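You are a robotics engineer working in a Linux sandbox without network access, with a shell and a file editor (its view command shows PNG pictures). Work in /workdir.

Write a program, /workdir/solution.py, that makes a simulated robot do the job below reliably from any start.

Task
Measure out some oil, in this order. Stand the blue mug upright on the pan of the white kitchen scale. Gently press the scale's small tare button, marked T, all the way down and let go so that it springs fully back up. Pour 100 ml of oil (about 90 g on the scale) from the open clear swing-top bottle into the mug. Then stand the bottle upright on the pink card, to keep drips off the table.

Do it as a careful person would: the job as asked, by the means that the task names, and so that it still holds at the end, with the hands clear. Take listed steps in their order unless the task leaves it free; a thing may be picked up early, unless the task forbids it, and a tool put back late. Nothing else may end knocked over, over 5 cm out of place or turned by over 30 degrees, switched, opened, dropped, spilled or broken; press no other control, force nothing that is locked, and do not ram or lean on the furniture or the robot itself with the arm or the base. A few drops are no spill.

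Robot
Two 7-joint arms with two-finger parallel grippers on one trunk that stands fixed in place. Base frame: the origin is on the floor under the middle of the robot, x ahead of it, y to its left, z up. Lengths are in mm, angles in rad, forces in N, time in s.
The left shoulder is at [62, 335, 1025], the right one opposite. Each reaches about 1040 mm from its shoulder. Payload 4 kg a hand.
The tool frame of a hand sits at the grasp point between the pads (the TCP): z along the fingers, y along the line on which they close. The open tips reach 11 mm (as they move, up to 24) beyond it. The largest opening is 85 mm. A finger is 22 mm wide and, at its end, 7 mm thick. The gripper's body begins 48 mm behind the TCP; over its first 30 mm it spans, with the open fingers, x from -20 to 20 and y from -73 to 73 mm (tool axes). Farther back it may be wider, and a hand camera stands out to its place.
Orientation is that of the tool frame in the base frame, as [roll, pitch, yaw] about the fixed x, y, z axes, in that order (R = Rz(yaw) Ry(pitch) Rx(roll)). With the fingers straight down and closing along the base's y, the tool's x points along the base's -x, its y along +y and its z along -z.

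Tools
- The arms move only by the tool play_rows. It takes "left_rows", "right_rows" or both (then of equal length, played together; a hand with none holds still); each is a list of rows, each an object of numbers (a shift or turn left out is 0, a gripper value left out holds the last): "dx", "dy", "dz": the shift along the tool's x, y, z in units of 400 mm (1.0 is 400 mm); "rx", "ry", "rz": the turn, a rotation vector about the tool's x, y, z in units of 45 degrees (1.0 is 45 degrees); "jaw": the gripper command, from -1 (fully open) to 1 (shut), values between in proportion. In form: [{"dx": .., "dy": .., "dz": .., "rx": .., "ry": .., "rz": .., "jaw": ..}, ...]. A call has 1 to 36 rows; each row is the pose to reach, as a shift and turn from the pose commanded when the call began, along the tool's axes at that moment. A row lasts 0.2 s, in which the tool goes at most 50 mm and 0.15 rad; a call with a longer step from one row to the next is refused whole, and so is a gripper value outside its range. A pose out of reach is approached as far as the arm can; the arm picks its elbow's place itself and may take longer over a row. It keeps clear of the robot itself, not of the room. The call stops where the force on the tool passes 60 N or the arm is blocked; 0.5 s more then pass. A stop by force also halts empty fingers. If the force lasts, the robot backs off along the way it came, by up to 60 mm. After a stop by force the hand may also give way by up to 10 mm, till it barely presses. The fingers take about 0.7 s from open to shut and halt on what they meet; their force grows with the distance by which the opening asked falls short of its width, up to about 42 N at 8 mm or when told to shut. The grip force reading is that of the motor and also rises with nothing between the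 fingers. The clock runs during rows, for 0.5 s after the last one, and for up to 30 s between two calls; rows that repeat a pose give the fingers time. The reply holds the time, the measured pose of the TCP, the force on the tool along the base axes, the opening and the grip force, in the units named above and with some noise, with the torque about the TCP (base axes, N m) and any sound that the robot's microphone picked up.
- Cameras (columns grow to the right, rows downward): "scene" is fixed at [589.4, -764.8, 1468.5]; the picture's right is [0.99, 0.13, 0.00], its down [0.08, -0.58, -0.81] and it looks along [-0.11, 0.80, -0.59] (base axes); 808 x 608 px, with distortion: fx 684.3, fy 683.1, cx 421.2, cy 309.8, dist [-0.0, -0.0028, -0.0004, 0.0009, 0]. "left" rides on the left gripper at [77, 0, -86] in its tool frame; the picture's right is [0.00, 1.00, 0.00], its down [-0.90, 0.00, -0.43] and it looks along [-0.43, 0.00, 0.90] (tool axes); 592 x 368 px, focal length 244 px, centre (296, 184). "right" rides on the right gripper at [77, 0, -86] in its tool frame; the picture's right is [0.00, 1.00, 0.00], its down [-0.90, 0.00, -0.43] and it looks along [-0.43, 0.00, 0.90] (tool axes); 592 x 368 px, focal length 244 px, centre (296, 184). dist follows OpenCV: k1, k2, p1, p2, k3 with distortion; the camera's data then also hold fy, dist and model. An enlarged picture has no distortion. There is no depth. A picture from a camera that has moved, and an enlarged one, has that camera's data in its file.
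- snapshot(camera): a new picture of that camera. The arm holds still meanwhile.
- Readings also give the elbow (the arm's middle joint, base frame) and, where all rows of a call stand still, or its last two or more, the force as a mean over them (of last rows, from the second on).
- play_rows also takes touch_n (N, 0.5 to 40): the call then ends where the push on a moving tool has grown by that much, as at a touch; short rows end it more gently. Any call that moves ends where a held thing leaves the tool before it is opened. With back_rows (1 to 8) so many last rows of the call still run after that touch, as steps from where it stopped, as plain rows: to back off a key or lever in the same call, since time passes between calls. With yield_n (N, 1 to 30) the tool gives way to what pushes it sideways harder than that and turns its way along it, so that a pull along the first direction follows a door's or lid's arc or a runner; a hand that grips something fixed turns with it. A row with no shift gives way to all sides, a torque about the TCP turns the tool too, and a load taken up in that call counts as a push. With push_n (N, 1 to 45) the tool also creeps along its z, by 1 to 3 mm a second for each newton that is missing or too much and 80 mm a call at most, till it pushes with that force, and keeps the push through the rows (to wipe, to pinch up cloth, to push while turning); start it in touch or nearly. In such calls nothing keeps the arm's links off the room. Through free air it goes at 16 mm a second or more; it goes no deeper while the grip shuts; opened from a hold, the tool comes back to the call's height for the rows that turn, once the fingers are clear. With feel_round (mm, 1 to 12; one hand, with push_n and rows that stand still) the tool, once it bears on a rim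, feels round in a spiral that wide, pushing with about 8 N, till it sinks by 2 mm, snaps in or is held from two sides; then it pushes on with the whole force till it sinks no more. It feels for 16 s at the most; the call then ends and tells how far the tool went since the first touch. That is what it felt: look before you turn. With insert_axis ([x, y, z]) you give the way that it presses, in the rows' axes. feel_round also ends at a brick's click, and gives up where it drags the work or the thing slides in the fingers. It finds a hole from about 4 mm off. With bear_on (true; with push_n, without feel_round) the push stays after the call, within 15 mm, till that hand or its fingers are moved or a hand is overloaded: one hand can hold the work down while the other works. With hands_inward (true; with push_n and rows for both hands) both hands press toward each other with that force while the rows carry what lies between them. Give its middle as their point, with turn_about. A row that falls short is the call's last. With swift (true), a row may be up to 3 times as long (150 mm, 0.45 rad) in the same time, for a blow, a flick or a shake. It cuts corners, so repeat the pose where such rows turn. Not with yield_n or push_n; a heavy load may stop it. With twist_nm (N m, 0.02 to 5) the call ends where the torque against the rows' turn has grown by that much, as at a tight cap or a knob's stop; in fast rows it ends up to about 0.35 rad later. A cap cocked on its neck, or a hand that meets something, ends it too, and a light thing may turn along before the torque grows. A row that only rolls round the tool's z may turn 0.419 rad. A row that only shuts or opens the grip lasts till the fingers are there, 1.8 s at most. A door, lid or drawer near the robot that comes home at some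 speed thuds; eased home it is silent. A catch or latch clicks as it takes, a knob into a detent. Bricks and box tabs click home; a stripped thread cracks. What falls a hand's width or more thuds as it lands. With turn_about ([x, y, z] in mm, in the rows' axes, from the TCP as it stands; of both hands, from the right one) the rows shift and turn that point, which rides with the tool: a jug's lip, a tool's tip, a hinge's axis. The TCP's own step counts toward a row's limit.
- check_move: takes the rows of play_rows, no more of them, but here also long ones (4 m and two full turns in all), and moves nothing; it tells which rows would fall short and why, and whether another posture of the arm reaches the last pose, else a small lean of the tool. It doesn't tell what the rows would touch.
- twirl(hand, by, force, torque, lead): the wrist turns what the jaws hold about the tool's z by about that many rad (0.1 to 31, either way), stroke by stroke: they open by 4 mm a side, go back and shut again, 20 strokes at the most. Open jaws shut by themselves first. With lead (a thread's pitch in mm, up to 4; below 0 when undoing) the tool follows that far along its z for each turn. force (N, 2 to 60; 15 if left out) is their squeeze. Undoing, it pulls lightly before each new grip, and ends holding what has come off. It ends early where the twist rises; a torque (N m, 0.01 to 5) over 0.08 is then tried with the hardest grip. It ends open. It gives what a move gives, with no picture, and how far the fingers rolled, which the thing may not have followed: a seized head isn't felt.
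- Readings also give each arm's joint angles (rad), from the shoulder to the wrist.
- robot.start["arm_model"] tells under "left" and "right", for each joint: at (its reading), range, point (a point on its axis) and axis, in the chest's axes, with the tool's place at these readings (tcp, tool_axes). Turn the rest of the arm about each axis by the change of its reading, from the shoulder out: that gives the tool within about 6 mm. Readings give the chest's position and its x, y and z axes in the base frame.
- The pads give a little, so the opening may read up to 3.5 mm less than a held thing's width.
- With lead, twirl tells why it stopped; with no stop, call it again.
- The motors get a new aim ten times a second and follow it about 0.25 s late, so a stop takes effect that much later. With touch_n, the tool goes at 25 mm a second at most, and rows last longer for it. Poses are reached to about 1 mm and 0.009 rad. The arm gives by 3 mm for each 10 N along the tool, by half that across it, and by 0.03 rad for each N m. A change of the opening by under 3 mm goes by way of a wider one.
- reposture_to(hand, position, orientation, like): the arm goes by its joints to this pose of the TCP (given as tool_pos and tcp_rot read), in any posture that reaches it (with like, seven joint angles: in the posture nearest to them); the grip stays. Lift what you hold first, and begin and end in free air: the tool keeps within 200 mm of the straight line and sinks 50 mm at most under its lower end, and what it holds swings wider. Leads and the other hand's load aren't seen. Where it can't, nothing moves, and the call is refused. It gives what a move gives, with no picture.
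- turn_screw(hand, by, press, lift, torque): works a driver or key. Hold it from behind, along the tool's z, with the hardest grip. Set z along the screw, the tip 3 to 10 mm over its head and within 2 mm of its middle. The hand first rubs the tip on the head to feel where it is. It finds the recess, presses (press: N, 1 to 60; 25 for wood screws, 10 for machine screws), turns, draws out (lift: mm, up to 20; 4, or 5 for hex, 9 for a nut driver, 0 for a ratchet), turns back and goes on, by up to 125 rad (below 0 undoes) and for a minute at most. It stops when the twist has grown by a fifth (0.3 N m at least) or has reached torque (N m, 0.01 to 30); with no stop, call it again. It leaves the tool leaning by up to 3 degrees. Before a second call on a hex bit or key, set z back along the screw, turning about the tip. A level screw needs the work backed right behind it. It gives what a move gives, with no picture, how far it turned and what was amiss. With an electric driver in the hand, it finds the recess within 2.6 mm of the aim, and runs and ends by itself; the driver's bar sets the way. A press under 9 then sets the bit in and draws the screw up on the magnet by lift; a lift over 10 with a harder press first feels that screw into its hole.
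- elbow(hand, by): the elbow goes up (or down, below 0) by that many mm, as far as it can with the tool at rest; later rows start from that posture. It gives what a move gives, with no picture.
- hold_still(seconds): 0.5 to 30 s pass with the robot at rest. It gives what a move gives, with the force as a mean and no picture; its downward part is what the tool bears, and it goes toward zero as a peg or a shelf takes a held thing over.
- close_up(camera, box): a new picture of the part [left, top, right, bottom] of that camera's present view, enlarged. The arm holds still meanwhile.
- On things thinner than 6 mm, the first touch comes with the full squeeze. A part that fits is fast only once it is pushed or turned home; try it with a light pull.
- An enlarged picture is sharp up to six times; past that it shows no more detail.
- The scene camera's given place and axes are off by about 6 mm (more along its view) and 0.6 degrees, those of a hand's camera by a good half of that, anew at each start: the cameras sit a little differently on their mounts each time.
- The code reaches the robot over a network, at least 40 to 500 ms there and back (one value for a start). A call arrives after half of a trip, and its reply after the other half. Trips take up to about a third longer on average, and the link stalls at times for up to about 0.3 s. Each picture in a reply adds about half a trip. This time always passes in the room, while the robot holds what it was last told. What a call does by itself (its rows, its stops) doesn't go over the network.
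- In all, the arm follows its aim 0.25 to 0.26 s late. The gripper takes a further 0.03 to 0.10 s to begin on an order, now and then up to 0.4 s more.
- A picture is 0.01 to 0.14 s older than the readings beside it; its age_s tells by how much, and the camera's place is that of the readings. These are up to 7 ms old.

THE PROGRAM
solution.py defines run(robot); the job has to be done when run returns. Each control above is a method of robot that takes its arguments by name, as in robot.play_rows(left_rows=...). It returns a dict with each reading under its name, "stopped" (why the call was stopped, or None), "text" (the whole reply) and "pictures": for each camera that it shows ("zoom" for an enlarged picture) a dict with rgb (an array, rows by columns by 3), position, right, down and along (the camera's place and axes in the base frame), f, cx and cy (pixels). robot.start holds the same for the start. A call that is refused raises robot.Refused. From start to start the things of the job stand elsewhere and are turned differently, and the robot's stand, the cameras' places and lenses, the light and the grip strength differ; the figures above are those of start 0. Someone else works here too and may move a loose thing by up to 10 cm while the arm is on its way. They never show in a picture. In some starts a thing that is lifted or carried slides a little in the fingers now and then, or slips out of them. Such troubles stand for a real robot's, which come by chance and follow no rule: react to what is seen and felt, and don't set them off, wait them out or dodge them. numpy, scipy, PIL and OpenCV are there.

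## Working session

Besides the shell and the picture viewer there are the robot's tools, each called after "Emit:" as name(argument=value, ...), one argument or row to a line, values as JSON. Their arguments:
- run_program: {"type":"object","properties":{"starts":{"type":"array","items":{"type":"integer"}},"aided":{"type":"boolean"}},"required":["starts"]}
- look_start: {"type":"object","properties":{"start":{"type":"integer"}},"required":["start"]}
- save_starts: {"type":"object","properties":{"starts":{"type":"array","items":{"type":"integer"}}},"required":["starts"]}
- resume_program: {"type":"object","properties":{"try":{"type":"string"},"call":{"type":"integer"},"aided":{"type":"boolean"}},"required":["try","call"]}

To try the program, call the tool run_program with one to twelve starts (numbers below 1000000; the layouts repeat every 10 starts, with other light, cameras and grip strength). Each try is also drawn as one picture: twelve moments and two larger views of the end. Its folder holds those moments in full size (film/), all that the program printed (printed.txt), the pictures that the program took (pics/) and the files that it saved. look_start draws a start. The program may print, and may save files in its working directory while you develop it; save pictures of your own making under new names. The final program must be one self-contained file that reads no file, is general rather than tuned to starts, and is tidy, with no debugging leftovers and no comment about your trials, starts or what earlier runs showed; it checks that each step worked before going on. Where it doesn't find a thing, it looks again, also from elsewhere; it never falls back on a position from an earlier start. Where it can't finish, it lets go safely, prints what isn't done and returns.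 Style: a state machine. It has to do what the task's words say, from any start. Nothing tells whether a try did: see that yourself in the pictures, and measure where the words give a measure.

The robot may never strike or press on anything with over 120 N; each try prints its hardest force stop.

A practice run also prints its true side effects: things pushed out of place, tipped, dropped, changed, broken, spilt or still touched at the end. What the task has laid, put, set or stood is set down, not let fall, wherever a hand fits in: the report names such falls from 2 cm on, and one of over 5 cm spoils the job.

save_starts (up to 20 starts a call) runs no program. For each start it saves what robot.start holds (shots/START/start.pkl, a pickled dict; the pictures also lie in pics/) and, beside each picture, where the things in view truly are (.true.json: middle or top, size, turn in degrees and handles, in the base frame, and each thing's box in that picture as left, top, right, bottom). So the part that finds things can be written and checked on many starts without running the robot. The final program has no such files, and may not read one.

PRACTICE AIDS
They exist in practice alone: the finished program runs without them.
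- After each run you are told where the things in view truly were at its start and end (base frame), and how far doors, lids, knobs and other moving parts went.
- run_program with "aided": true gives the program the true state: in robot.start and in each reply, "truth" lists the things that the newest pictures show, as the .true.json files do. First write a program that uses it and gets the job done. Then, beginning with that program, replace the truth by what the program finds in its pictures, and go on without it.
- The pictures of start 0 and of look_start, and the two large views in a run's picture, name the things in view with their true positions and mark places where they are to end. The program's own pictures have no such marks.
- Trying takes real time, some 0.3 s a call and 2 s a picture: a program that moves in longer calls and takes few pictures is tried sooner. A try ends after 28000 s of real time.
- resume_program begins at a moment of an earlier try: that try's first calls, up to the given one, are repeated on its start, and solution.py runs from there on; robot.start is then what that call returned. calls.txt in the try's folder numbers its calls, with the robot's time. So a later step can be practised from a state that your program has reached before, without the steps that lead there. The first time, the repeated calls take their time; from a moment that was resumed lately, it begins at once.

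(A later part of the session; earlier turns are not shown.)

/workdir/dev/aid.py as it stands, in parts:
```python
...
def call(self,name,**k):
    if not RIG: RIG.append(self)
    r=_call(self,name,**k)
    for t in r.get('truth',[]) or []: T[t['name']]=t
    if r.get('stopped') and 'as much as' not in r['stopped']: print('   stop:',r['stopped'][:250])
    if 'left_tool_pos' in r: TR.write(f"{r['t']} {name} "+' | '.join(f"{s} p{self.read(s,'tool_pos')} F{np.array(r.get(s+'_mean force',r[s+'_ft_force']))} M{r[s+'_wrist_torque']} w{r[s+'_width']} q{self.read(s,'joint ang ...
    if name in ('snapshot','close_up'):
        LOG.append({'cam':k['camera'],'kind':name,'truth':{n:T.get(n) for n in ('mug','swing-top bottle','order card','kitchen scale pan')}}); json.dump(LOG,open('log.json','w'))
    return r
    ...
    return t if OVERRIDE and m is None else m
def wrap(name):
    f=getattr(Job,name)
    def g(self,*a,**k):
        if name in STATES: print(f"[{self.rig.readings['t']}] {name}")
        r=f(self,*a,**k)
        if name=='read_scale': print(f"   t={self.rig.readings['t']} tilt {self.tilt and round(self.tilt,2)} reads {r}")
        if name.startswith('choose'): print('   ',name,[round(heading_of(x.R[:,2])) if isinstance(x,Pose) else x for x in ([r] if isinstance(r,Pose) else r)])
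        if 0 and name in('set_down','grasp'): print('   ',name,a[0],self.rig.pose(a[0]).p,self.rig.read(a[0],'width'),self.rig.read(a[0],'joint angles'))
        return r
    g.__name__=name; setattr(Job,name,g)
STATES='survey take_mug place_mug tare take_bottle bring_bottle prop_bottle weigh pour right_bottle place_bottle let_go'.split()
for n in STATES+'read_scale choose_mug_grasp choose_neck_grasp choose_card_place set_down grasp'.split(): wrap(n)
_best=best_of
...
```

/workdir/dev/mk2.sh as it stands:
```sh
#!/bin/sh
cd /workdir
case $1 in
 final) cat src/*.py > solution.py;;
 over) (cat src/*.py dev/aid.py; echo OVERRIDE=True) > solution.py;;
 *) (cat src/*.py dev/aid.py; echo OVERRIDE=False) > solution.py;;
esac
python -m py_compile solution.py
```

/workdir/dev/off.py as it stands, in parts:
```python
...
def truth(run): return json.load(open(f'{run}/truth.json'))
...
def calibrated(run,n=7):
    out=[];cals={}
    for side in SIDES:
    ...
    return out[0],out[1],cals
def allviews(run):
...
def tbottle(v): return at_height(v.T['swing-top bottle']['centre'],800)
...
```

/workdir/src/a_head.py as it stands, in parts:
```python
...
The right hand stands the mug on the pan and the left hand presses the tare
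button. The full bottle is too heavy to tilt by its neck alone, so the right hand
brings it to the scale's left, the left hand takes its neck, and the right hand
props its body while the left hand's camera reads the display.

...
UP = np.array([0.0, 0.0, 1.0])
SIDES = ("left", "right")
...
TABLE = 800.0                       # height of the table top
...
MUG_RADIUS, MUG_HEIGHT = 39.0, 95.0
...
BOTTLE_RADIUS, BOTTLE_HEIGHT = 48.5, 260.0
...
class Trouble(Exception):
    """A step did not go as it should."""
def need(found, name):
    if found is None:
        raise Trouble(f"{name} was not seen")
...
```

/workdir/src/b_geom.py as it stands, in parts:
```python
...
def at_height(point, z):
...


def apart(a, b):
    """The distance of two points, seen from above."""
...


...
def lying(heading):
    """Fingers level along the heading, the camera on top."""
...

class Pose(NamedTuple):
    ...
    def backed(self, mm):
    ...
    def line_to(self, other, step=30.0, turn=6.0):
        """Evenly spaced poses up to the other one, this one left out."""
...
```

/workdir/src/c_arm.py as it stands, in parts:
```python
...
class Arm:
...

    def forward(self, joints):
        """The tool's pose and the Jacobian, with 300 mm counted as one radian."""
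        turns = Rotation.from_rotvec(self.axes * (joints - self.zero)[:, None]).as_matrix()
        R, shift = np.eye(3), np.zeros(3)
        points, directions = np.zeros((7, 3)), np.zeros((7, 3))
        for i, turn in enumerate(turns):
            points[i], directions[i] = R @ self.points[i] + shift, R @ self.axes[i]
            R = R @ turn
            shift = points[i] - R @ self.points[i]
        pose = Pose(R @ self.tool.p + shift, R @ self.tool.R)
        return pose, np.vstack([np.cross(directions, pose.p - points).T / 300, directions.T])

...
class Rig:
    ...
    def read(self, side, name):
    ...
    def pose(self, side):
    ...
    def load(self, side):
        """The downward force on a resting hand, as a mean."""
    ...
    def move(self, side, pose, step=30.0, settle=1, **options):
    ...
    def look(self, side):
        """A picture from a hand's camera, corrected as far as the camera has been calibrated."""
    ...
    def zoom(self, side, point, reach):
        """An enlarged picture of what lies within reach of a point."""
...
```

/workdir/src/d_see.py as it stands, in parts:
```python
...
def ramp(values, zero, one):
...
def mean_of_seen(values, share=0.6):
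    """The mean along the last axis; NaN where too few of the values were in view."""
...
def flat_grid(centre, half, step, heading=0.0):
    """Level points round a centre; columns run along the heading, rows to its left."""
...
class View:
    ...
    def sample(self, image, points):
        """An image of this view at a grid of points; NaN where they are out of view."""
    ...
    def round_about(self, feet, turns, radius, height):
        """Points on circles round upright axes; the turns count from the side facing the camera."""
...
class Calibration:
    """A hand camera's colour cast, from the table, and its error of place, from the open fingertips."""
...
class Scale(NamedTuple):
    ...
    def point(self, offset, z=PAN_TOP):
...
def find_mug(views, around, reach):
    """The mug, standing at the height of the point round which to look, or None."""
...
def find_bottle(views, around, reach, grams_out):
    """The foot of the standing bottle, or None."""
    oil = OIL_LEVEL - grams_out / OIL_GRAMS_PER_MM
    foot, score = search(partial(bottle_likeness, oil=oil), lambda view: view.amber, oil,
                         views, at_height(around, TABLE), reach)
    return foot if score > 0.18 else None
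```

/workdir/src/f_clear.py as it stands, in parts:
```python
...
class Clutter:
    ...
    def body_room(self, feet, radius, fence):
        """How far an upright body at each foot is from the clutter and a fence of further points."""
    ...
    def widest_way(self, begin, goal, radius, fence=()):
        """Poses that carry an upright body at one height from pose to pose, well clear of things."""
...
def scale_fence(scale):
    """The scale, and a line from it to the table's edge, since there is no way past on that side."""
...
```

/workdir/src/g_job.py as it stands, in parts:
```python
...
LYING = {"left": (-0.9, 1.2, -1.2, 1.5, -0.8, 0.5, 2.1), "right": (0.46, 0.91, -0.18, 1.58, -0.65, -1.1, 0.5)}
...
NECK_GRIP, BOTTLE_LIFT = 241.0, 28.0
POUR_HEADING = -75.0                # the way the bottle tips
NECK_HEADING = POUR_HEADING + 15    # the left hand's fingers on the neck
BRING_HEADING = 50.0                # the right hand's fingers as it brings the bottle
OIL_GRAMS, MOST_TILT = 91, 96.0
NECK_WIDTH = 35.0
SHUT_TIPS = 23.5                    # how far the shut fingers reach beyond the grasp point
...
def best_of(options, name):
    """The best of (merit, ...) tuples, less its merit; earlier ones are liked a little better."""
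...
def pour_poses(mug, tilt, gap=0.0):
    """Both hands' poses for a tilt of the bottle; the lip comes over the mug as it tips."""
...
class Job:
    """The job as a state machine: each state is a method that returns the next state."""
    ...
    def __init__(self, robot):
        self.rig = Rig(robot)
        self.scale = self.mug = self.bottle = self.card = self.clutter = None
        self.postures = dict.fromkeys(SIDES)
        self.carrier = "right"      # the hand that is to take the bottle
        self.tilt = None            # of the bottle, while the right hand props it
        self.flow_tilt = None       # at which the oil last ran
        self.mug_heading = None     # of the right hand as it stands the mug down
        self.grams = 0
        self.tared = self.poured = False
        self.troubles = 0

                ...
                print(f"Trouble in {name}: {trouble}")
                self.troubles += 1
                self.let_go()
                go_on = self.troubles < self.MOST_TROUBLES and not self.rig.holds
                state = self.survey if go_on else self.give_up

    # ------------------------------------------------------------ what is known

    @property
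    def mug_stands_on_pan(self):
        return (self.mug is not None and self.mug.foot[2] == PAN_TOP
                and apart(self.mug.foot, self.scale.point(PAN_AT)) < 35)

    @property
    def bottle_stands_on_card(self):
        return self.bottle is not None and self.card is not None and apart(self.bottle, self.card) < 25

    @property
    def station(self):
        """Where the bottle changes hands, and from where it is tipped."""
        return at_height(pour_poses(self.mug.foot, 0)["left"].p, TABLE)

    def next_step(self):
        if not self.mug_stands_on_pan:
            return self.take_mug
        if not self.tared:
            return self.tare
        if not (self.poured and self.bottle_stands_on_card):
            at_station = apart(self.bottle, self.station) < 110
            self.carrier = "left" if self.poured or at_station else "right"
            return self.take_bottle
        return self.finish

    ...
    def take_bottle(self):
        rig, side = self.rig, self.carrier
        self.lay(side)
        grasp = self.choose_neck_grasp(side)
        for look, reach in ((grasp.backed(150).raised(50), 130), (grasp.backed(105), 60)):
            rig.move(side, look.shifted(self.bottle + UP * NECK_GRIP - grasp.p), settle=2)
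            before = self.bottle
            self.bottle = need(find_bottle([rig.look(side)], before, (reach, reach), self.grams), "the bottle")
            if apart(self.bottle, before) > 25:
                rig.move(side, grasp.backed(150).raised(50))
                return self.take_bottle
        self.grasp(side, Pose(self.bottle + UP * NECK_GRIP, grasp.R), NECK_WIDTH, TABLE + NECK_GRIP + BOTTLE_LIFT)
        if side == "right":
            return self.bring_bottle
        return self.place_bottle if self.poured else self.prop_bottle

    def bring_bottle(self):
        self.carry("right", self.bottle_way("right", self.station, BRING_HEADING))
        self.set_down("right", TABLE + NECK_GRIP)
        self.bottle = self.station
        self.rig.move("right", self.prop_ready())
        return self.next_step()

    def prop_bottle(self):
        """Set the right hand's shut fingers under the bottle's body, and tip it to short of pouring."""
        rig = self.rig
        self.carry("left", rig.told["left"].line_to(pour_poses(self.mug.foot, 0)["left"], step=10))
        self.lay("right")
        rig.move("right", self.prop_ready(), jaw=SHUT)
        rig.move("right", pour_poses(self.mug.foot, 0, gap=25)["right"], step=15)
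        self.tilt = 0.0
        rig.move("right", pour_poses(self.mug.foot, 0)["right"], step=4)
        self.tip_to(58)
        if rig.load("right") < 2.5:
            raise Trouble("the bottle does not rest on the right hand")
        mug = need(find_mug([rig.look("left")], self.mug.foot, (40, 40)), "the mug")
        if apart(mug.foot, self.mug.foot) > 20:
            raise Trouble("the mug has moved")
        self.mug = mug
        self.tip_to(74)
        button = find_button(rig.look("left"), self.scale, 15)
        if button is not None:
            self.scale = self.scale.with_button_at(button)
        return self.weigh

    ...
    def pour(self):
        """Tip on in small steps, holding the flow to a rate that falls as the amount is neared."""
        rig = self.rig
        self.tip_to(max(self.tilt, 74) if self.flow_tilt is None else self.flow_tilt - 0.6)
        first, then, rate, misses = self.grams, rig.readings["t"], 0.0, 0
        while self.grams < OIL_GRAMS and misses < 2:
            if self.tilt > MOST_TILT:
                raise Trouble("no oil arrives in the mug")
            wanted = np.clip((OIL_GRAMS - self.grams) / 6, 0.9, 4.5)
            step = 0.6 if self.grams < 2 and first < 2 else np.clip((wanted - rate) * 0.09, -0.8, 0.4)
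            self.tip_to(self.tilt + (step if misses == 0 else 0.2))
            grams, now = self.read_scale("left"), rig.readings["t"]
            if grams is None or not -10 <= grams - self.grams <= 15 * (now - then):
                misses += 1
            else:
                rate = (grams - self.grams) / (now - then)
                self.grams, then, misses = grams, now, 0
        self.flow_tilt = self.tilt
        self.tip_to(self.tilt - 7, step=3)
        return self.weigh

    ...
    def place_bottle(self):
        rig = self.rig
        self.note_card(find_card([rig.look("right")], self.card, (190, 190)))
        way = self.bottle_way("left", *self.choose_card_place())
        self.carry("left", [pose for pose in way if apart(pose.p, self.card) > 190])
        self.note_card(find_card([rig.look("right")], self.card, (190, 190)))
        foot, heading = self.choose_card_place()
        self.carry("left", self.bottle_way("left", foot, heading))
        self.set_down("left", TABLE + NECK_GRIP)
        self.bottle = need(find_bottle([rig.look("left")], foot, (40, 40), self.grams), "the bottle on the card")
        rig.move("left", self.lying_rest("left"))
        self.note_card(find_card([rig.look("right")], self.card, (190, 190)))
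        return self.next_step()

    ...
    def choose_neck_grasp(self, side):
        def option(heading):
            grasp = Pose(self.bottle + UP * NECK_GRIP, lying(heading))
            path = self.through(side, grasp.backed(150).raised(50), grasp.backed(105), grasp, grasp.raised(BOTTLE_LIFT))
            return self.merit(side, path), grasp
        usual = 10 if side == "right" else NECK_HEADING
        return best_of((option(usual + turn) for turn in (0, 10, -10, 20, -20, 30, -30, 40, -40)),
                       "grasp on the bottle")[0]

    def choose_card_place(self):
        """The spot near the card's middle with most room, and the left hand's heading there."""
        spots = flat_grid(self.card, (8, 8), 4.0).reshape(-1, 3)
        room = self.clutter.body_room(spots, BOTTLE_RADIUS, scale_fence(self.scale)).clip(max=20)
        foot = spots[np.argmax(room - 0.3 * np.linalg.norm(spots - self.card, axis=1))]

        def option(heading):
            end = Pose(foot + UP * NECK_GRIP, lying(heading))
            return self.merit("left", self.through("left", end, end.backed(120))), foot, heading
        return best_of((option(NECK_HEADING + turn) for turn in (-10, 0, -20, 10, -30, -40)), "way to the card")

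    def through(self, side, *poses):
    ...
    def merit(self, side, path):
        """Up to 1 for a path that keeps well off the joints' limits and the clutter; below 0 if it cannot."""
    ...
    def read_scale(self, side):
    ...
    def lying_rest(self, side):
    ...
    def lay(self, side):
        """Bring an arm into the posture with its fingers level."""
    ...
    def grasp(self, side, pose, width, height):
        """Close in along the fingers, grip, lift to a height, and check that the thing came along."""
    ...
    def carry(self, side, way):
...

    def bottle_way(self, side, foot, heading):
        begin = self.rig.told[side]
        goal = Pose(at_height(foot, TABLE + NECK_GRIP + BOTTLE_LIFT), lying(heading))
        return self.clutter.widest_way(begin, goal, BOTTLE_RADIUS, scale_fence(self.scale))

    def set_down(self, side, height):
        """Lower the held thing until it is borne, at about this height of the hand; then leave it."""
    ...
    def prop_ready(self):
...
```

View /workdir/tmp/a.png

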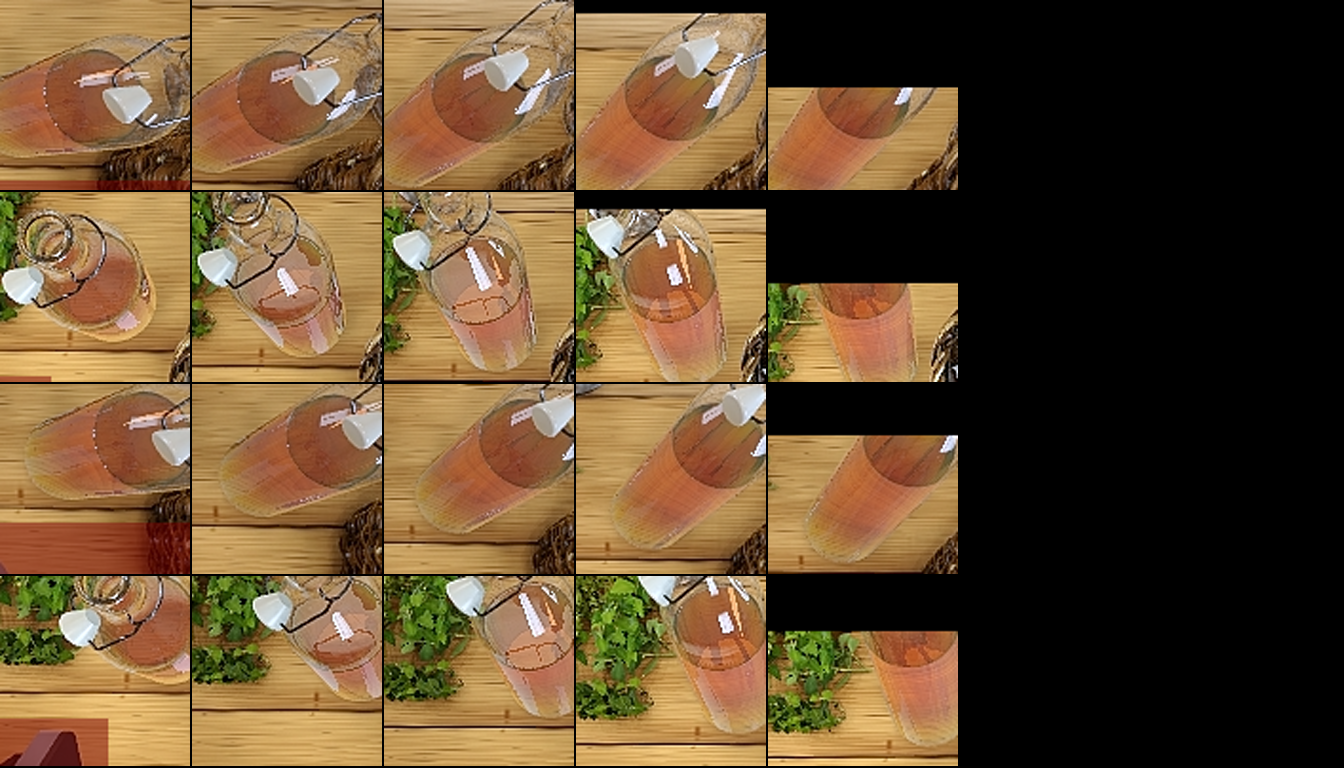

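```bash
cd /workdir && cat > dev/t22.py <<'E'
exec(open('/workdir/dev/t18.py').read().split('D={run')[0])
mid=np.array([700,-50,800.]); reach=(450,560)
def bottle_likeness(view, feet, blur, oil):
    def ring(layer, radius, height=oil):
        return view.sample(layer, view.round_about(feet, np.arange(0, 360, 10), radius, height))
    inner, outer = (ring(view.shade, OIL_RADIUS + side * (0.5 + blur)) for side in (-1, 1))
    edge = np.nan_to_num(np.clip((inner - outer) / 0.12, -1.5, 1)).mean(1)
    amber = mean_of_seen(ring(view.amber, (18, 34)))
    around = mean_of_seen(ring(view.amber, BOTTLE_RADIUS + 8 + blur, oil + 30), 0.3)
    if VAR==0: return edge * amber * (1 - around)
    if VAR==1: return (edge+.4)/1.4 * ramp(amber,.3,.7) * (1 - around)
    body=np.nan_to_num(mean_of_seen(view.sample(view.amber, view.round_about(feet, 0, 0, oil-np.array([20,40,60]))),.3),nan=.5)
    if VAR==2: return (edge+.4)/1.4 * ramp(amber,.3,.7) * (1 - around)*ramp(body,0,.6)
def second2(V,true):
    feet=flat_grid(mid,reach,7.).reshape(-1,3); sc=np.array([bottle_likeness(v,feet,3.5,123) for v in V]); tot=np.nansum(sc,0)/np.maximum(np.isfinite(sc).sum(0),3)
    far=np.linalg.norm((feet-true)[:,:2],axis=1)>130; return round(float(tot[far].max()),2)
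sets=[]
for run in sorted(glob.glob('runs/013*')):
    T=truth(run); L,R,cals=calibrated(run); sets.append((run[-2:],L+R,at_height(T['swing-top bottle']['centre'],800)))
V6=V=allviews('runs/015_start46'); sets+=[('46',V[:14],tbottle(V[13])),('46b',V[25:39],tbottle(V[38]))]
V0=V=allviews('runs/015_start40'); sets+=[('40b',V[22:36],tbottle(V[35]))]
for tag,V,B in sets:
    row=[]
    for VAR in (0,1,2):
        b=find_bottle(V,mid,reach,0); row+=[None if b is None else (b-B)[:2],round(SC[0],2),second2(V,B),'|']
    print(tag,*row)
for v,g in [(V0[i],0) for i in (20,21,36,37)]+[(V6[i],0) for i in (20,21,22,23)]+[(V0[91],90),(V6[141],90)]:
    row=[]; B=tbottle(v)
    for VAR in (0,1,2):
        b=find_bottle([v],B+[11,7,0],(130,130),g); row+=[None if b is None else (b-B)[:2],round(SC[0],2),'|']
    print(*row)
E
python dev/t22.py
```

```text
Still running in the background as job /tmp/bash_jobs.1000/d675fc69cbc5 (pid 4230).
```

```bash
cat /tmp/bash_jobs.1000/d675fc69cbc5/stdout /tmp/bash_jobs.1000/d675fc69cbc5/stderr; top -bn1 | head -12; free -m
```

```text
top - 21:31:15 up  4:18,  0 users,  load average: 1.04, 1.08, 0.87
Tasks: 76 total, 2 running, 74 sleep, 0 d-sleep, 0 stopped, 0 zombie
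%Cpu(s): 45.8 us, 10.4 sy,  0.0 ni, 39.6 id,  4.2 wa,  0.0 hi,  0.0 si,  0.0 st 
MiB Mem :   3991.8 total,   2249.1 free,   1796.1 used,    141.4 buff/cache     
MiB Swap:      0.0 total,      0.0 free,      0.0 used.   2195.7 avail Mem 

  PID USER      PR  NI    VIRT    RES    SHR S  %CPU  %MEM     TIME+ COMMAND
 4233 agent     20   0 2061376   1.5g  54832 R 100.0  38.9   9:12.28 python3.13
    1 root      10 -10   67756  13116   9836 S   0.0   0.3   1:03.75 process_a+
    2 root      20   0       0      0      0 S   0.0   0.0   0:00.14 kthreadd
    3 root      20   0       0      0      0 S   0.0   0.0   0:00.00 pool_work+
    4 root       0 -20       0      0      0 I   0.0   0.0   0:00.00 kworker/R+
               total        used        free      shared  buff/cache   available
Mem:            3991        1799        2245          13         141        2191
Swap:              0           0           0
```

```bash
cat /tmp/bash_jobs.1000/d675fc69cbc5/stdout /tmp/bash_jobs.1000/d675fc69cbc5/stderr; top -bn1 | sed -n 7,9p; which py-spy
```

```text
  PID USER      PR  NI    VIRT    RES    SHR S  %CPU  %MEM     TIME+ COMMAND
 4233 agent     20   0 2382364   1.8g  54832 R  63.5  46.7  13:54.83 python3.13
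    1 root      10 -10   68256  13380   9836 S   0.0   0.3   1:05.66 process_a+which: no py-spy in (/usr/local/sbin:/usr/local/bin:/usr/sbin:/usr/bin:/sbin:/bin)
```

```bash
cd /workdir; kill -INT 4233; sleep 3; cat /tmp/bash_jobs.1000/d675fc69cbc5/stdout; tail -12 /tmp/bash_jobs.1000/d675fc69cbc5/stderr
```

```text
30 [ 0.2 -3. ] 0.28 0.12 | [ 0.2 -3. ] 0.44 0.12 | [ 0.2 -3. ] 0.44 0.09 |
31 [ 1.8 -2.4] 0.32 0.1 | [ 1.8 -2.4] 0.45 0.09 | [ 1.8 -2.4] 0.44 0.06 |
33 [-0.3  2.9] 0.38 0.09 | [-0.3  2.9] 0.52 0.09 | [-0.3  2.9] 0.52 0.06 |
34 [ 2.3 -1. ] 0.37 0.12 | [ 2.3 -1. ] 0.51 0.15 | [ 2.3 -1. ] 0.51 0.11 |
35 [-0.3 -1.8] 0.42 0.14 | [-0.3 -1. ] 0.6 0.17 | [-0.3 -1. ] 0.6 0.15 |
36 [3.2 2.8] 0.33 0.12 | [3.2 2.8] 0.51 0.1 | [3.2 2.8] 0.51 0.06 |
37 [-5.8 -3.2] 0.24 0.12 | [-5.8 -3.2] 0.4 0.12 | [-5.8 -3.2] 0.4 0.09 |
39 [-0.9  3.9] 0.3 0.12 | [-0.9  3.9] 0.45 0.15 | [-0.9  3.9] 0.45 0.1 |
46 [ 4.8 -2.7] 0.35 0.17 | [ 4.8 -2.7] 0.52 0.19 | [ 4.8 -2.7] 0.52 0.16 |
    inner, outer = (ring(view.shade, OIL_RADIUS + side * (0.5 + blur)) for side in (-1, 1))
    ^^^^^^^^^^^^
  File "/workdir/dev/t22.py", line 6, in <genexpr>
    inner, outer = (ring(view.shade, OIL_RADIUS + side * (0.5 + blur)) for side in (-1, 1))
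                    ~~~~^^^^^^^^^^^^^^^^^^^^^^^^^^^^^^^^^^^^^^^^^^^^^^
  File "/workdir/dev/t22.py", line 5, in ring
    return view.sample(layer, view.round_about(feet, np.arange(0, 360, 10), radius, height))
                              ~~~~~~~~~~~~~~~~^^^^^^^^^^^^^^^^^^^^^^^^^^^^^^^^^^^^^^^^^^^^^
  File "<string>", line 67, in round_about
  File "<string>", line 18, in level
  File "<string>", line 9, in sin
KeyboardInterrupt
```

```bash
cd /workdir && python - <<'E'
def sub(f,*pairs):
    s=open(f).read()
    for a,b in pairs:
        assert s.count(a)==1,(a,s.count(a)); s=s.replace(a,b)
    open(f,'w').write(s)
sub('src/d_see.py',("    return edge * amber * (1 - around)\n","    return (0.3 + 0.7 * edge) * ramp(amber, 0.3, 0.7) * (1 - around)\n"),("score > 0.18","score > 0.28"))
sub('src/a_head.py',('''button. The full bottle is too heavy to tilt by its neck alone, so the right hand
brings it to the scale's left, the left hand takes its neck, and the right hand
props its body while the left hand's camera reads the display.''','''button. The left hand takes the bottle by its neck; if it stands too far off, the
right hand first brings it nearer. The bottle is too heavy to tilt by its neck
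alone, so the right hand props its body while the left hand's camera reads the
display.'''))
sub('src/c_arm.py',('''    def forward(self, joints):''','''    def reach(self, point):
        """How far out from the shoulder a point is."""
        return apart(point, self.points[1])

    def forward(self, joints):'''))
sub('src/g_job.py',
('''BRING_HEADING = 50.0                # the right hand's fingers as it brings the bottle
OIL_GRAMS, MOST_TILT = 91, 96.0
''','''HANDOVER_AT = (185.0, -70.0)        # from the scale's middle, where the bottle changes hands
LIFT_REACH = {"left": 845.0, "right": 805.0}    # farther out, an arm bears only part of the bottle
OIL_GRAMS, MOST_TILT = 91, 96.0
STREAM_GRAMS = 3                    # the scale reads this much more while oil runs
'''),
('''    @property
    def station(self):
        """Where the bottle changes hands, and from where it is tipped."""
        return at_height(pour_poses(self.mug.foot, 0)["left"].p, TABLE)

''','''    @property
    def carrier(self):
        """The hand that is to take the bottle."""
        handed_over = apart(self.bottle, self.scale.point(HANDOVER_AT)) < 60
        return "left" if handed_over or self.rig.arms["left"].reach(self.bottle) < LIFT_REACH["left"] else "right"

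'''),
('''        self.carrier = "right"      # the hand that is to take the bottle
''',''),
('''            at_station = apart(self.bottle, self.station) < 110
            self.carrier = "left" if self.poured or at_station else "right"
''',''),
('''        rig, side = self.rig, self.carrier
        self.lay(side)
''','''        rig, side = self.rig, self.carrier
        for other in SIDES:
            if other != side and self.postures[other] is LYING:
                rig.move(other, self.lying_rest(other))
        self.lay(side)
'''),
('''        self.grasp(side, Pose(self.bottle + UP * NECK_GRIP, grasp.R), NECK_WIDTH, TABLE + NECK_GRIP + BOTTLE_LIFT)
''','''        grasp = Pose(self.bottle + UP * NECK_GRIP, grasp.R)
        self.grasp(side, grasp, NECK_WIDTH, self.carrying(side, grasp).p[2])
'''),
('''        self.carry("right", self.bottle_way("right", self.station, BRING_HEADING))
        self.set_down("right", TABLE + NECK_GRIP)
        self.bottle = self.station
        self.rig.move("right", self.prop_ready())
        return self.next_step()
''','''        foot, heading = self.choose_place("right", self.scale.point(HANDOVER_AT, TABLE), 24)
        self.carry("right", self.bottle_way("right", foot, heading))
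        self.set_down("right", TABLE + NECK_GRIP)
        self.bottle = foot
        return self.next_step()
'''),
('''        self.carry("left", rig.told["left"].line_to(pour_poses(self.mug.foot, 0)["left"], step=10))
''','''        upright = pour_poses(self.mug.foot, 0)["left"]
        self.carry("left", self.bottle_way("left", upright.p, NECK_HEADING) + [upright])
'''),
('''        if rig.load("right") < 2.5:
            raise Trouble("the bottle does not rest on the right hand")
        mug = need(find_mug([rig.look("left")], self.mug.foot, (40, 40)), "the mug")
        if apart(mug.foot, self.mug.foot) > 20:
            raise Trouble("the mug has moved")
        self.mug = mug
''','''        if rig.load("left") > 10:
            raise Trouble("the bottle does not rest on the right hand")
        view = rig.zoom("left", self.mug.foot + UP * MUG_HEIGHT, 90)
        self.mug = need(find_mug([view], self.mug.foot, (12, 12)), "the mug under the bottle")
'''),
('''        first, then, rate, misses = self.grams, rig.readings["t"], 0.0, 0
        while self.grams < OIL_GRAMS and misses < 2:
            if self.tilt > MOST_TILT:
                raise Trouble("no oil arrives in the mug")
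            wanted = np.clip((OIL_GRAMS - self.grams) / 6, 0.9, 4.5)
            step = 0.6 if self.grams < 2 and first < 2 else np.clip((wanted - rate) * 0.09, -0.8, 0.4)
''','''        then, rate, misses = rig.readings["t"], 0.0, 0
        while (missing := OIL_GRAMS + STREAM_GRAMS - self.grams) > rate / 2 and missing > 0 and misses < 2:
            if self.tilt > MOST_TILT:
                raise Trouble("no oil arrives in the mug")
            wanted = np.clip(missing / 6, 1.0, 4.5)
            step = 0.6 if self.grams < 2 else np.clip((wanted - rate) * 0.09, -1.2, 0.4)
'''),
('self.bottle_way("left", *self.choose_card_place())','self.bottle_way("left", *self.choose_place("left", self.card, 8))'),
('foot, heading = self.choose_card_place()','foot, heading = self.choose_place("left", self.card, 8)'),
('''        usual = 10 if side == "right" else NECK_HEADING
        return best_of((option(usual + turn) for turn in (0, 10, -10, 20, -20, 30, -30, 40, -40)),
                       "grasp on the bottle")[0]

    def choose_card_place(self):
        """The spot near the card's middle with most room, and the left hand's heading there."""
        spots = flat_grid(self.card, (8, 8), 4.0).reshape(-1, 3)
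        room = self.clutter.body_room(spots, BOTTLE_RADIUS, scale_fence(self.scale)).clip(max=20)
        foot = spots[np.argmax(room - 0.3 * np.linalg.norm(spots - self.card, axis=1))]

        def option(heading):
            end = Pose(foot + UP * NECK_GRIP, lying(heading))
            return self.merit("left", self.through("left", end, end.backed(120))), foot, heading
        return best_of((option(NECK_HEADING + turn) for turn in (-10, 0, -20, 10, -30, -40)), "way to the card")
''','''        return best_of(map(option, NECK_HEADINGS[side]), "grasp on the bottle")[0]

    def choose_place(self, side, middle, reach):
        """The spot within reach of a point that has most room for the bottle, and the hand's heading there."""
        spots = flat_grid(middle, (reach, reach), 4.0).reshape(-1, 3)
        room = self.clutter.body_room(spots, BOTTLE_RADIUS, scale_fence(self.scale)).clip(max=20)
        foot = spots[np.argmax(room - 0.3 * np.linalg.norm(spots - middle, axis=1))]

        def option(heading):
            end = Pose(foot + UP * NECK_GRIP, lying(heading))
            return self.merit(side, self.through(side, end, end.backed(120))), foot, heading
        return best_of(map(option, NECK_HEADINGS[side]), "place for the bottle")
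'''),
('''NECK_HEADING = POUR_HEADING + 15    # the left hand's fingers on the neck
''','''NECK_HEADING = POUR_HEADING + 15    # the left hand's fingers on the neck as it pours
NECK_HEADINGS = {"left": (-60, -70, -50, -80, -40, -90, -30, -100), "right": (20, 10, 30, 0, 40, -10, 50, -20)}
'''),
('''    def bottle_way(self, side, foot, heading):
        begin = self.rig.told[side]
        goal = Pose(at_height(foot, TABLE + NECK_GRIP + BOTTLE_LIFT), lying(heading))
        return self.clutter.widest_way(begin, goal, BOTTLE_RADIUS, scale_fence(self.scale))
''','''    def carrying(self, side, pose):
        """A pose on the neck, raised as far as the arm can raise the bottle there."""
        beyond = self.rig.arms[side].reach(pose.p) - LIFT_REACH[side]
        return Pose(at_height(pose.p, TABLE + NECK_GRIP + np.interp(beyond, (0, 25), (BOTTLE_LIFT, 15))), pose.R)

    def bottle_way(self, side, foot, heading):
        goal = self.carrying(side, Pose(foot, lying(heading)))
        way = self.clutter.widest_way(self.rig.told[side], goal, BOTTLE_RADIUS, scale_fence(self.scale))
        return [self.carrying(side, pose) for pose in way]
'''))
sub('dev/aid.py',('choose_card_place set_down','choose_place set_down'),
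("""def wrap(name):""","""_ci=Calibration.__init__
def ci(self,v): _ci(self,v); print('   cal',self.shift,self.gain)
Calibration.__init__=ci
_w=Job.weigh
def weigh(self):
    if self.grams>20:
        for _ in range(3): self.read_scale('left')
    return _w(self)
Job.weigh=weigh
def wrap(name):"""),
("""+(' '+str(r.get('sound') or ''))+""","""+(' '+str(r.get('sound') or ''))+(f" B{T['swing-top bottle']['foot_top_z'][0]},{T['swing-top bottle']['tilt']}" if 'swing-top bottle' in T else '')+"""))
E
dev/mk2.sh own; grep -n "self.carrier\|station" src/g_job.py
```

```text
211:        rig, side = self.rig, self.carrier
```

Emit:
run_program(
  starts=[43,42,45],
  aided=true,
)

```text
start 43: the program ran to its end; ended at 425 s after 280 calls; force stops 0; side effects: none; picture: runs/019_start43/film.png
truly, at the start (base frame, mm): mug middle [474.0, -185.0, 847.0], turned 115.0 degrees; kitchen scale pan top [618.0, 100.0, 818.0], turned -90.0 degrees; kitchen scale tare button middle [514.0, 45.0, 819.0], slid to -0.0 (shut 0.0, open 2.0); swing-top bottle middle [934.0, -161.0, 930.0], turned -177.0 degrees; order card middle [720.0, -70.0, 800.0], turned 0.0 degrees; bottle cap middle [707.0, -245.0, 913.0], turned 3.0 degrees; dropper cap middle [705.0, -203.0, 875.0], turned -117.0 degrees; dropper cap middle [733.0, -177.0, 875.0], turned -134.0 degrees; dropper cap middle [745.0, -220.0, 875.0], turned 73.0 degrees; oil bottle middle [707.0, -245.0, 863.0], turned 3.0 degrees; kitchen scale middle [600.0, 100.0, 809.0], turned -90.0 degrees; bottle cap middle [747.0, -259.0, 894.0], turned 108.0 degrees; bottle cap middle [753.0, -301.0, 913.0], turned 162.0 degrees; dropper bottle middle [705.0, -203.0, 853.0], turned -117.0 degrees
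truly, at the end (base frame, mm): mug middle [619.0, 80.0, 865.0], turned -77.0 degrees; kitchen scale pan top [618.0, 100.0, 818.0], turned -90.0 degrees; kitchen scale tare button middle [514.0, 45.0, 819.0], slid to -0.0 (shut 0.0, open 2.0); swing-top bottle middle [720.0, -72.0, 930.0], turned -151.0 degrees; order card middle [720.0, -70.0, 800.0], turned 0.0 degrees
truly, parts that move: kitchen scale tare button slides from 0 (shut) to 2 (open) mm: -0 at the start, -0 to 2 on the way, -0 at the end; wire lever turns from 34 (shut) to 0 (open) degrees: 0.1 at the start, 0.1 to 2.6 on the way, 2.6 at the end; bottle stopper turns from 0 (shut) to 115 (open) degrees: 115 at the start, 114.2 to 115 on the way, 115 at the end; tool drawer slides from 0 (shut) to 310 (open) mm: 0 at the start, 0 to 0 on the way, 0 at the end; lavender jar clasp turns from 184 (shut) to 9 (open) degrees: 9 at the start, 9 to 9 on the way, 9 at the end; lavender jar lid turns from 0 (shut) to 200 (open) degrees: 200 at the start, 200 to 200 on the way, 200 at the end
Trouble in take_bottle: the left hand closed on 0 mm, not 35
Done: 92 g of oil are in the mug, and the bottle stands on the card.

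start 42: the program ran to its end; ended at 512 s after 262 calls; force stops 0; side effects: none; picture: runs/019_start42/film.png
truly, at the start (base frame, mm): mug middle [443.0, -260.0, 847.0], turned -85.0 degrees; kitchen scale pan top [518.0, 100.0, 818.0], turned -90.0 degrees; kitchen scale tare button middle [414.0, 45.0, 819.0], slid to -0.0 (shut 0.0, open 2.0); swing-top bottle middle [765.0, -92.0, 930.0], turned -90.0 degrees; order card middle [620.0, -70.0, 800.0], turned 0.0 degrees; kitchen scale middle [500.0, 100.0, 809.0], turned -90.0 degrees; bottle cap middle [607.0, -245.0, 913.0], turned 3.0 degrees; dropper cap middle [605.0, -203.0, 875.0], turned -117.0 degrees; wire lever middle [748.0, -105.0, 1017.0], turned to 0.0 degrees (shut 34.0, open 0.0); dropper cap middle [633.0, -178.0, 875.0], turned -134.0 degrees
truly, at the end (base frame, mm): mug middle [537.0, 94.0, 865.0], turned -8.0 degrees; kitchen scale pan top [518.0, 100.0, 818.0], turned -90.0 degrees; kitchen scale tare button middle [414.0, 45.0, 819.0], slid to -0.0 (shut 0.0, open 2.0); swing-top bottle middle [622.0, -69.0, 930.0], turned -96.0 degrees; order card middle [620.0, -70.0, 800.0], turned 0.0 degrees; wire lever middle [605.0, -80.0, 1017.0], turned to 1.7 degrees (shut 34.0, open 0.0)
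truly, parts that move: kitchen scale tare button slides from 0 (shut) to 2 (open) mm: -0 at the start, -0 to 2 on the way, -0 at the end; wire lever turns from 34 (shut) to 0 (open) degrees: 0 at the start, 0 to 1.7 on the way, 1.7 at the end; bottle stopper turns from 0 (shut) to 115 (open) degrees: 115 at the start, 115 to 115 on the way, 115 at the end; tool drawer slides from 0 (shut) to 310 (open) mm: 0 at the start, 0 to 0 on the way, 0 at the end; lavender jar clasp turns from 184 (shut) to 9 (open) degrees: 9 at the start, 9 to 9 on the way, 9 at the end; rose jar clasp turns from 184 (shut) to 9 (open) degrees: 9 at the start, 9 to 9 on the way, 9 at the end; chamomile jar clasp turns from 184 (shut) to 9 (open) degrees: 9 at the start, 9 to 9 on the way, 9 at the end; rose jar lid turns from 0 (shut) to 221 (open) degrees: 221 at the start, 221 to 221 on the way, 221 at the end
Trouble in take_bottle: the left hand closed on 0 mm, not 35
Trouble in take_bottle: the right hand closed on 0 mm, not 35
Done: 91 g of oil are in the mug, and the bottle stands on the card.

start 45: the program ran to its end; ended at 471 s after 326 calls; force stops 0; side effects: sprig oregano was pushed out of place; picture: runs/019_start45/film.png
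truly, at the start (base frame, mm): mug middle [516.0, -292.0, 847.0], turned 40.0 degrees; kitchen scale pan top [568.0, 50.0, 818.0], turned -90.0 degrees; kitchen scale tare button middle [464.0, -5.0, 819.0], slid to -0.0 (shut 0.0, open 2.0); swing-top bottle middle [934.0, -217.0, 930.0], turned 129.0 degrees; order card middle [670.0, -120.0, 800.0], turned 0.0 degrees; kitchen scale middle [550.0, 50.0, 809.0], turned -90.0 degrees; bottle cap middle [657.0, -295.0, 913.0], turned 3.0 degrees; dropper cap middle [655.0, -253.0, 875.0], turned -117.0 degrees
truly, at the end (base frame, mm): mug middle [583.0, 52.0, 865.0], turned 8.0 degrees; kitchen scale tare button middle [464.0, -5.0, 819.0], slid to -0.0 (shut 0.0, open 2.0); swing-top bottle middle [667.0, -114.0, 930.0], turned 110.0 degrees; order card middle [670.0, -120.0, 800.0], turned 0.0 degrees
truly, parts that move: kitchen scale tare button slides from 0 (shut) to 2 (open) mm: -0 at the start, -0 to 2 on the way, -0 at the end; wire lever turns from 34 (shut) to 0 (open) degrees: 0.1 at the start, 0.1 to 2.6 on the way, 2.6 at the end; bottle stopper turns from 0 (shut) to 115 (open) degrees: 115 at the start, 114.2 to 115 on the way, 115 at the end; tool drawer slides from 0 (shut) to 310 (open) mm: 0 at the start, 0 to 0 on the way, 0 at the end; lavender jar clasp turns from 184 (shut) to 9 (open) degrees: 9 at the start, 9 to 9 on the way, 9 at the end; lavender jar lid turns from 0 (shut) to 200 (open) degrees: 200 at the start, 200 to 200 on the way, 200 at the end; chamomile jar clasp turns from 184 (shut) to 9 (open) degrees: 9 at the start, 9 to 9 on the way, 9 at the end; rose jar lid turns from 0 (shut) to 221 (open) degrees: 221 at the start, 221 to 221 on the way, 221 at the end
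Trouble in take_bottle: the left hand closed on 0 mm, not 35
Trouble in take_bottle: the right hand closed on 0 mm, not 35
Done: 91 g of oil are in the mug, and the bottle stands on the card.
```

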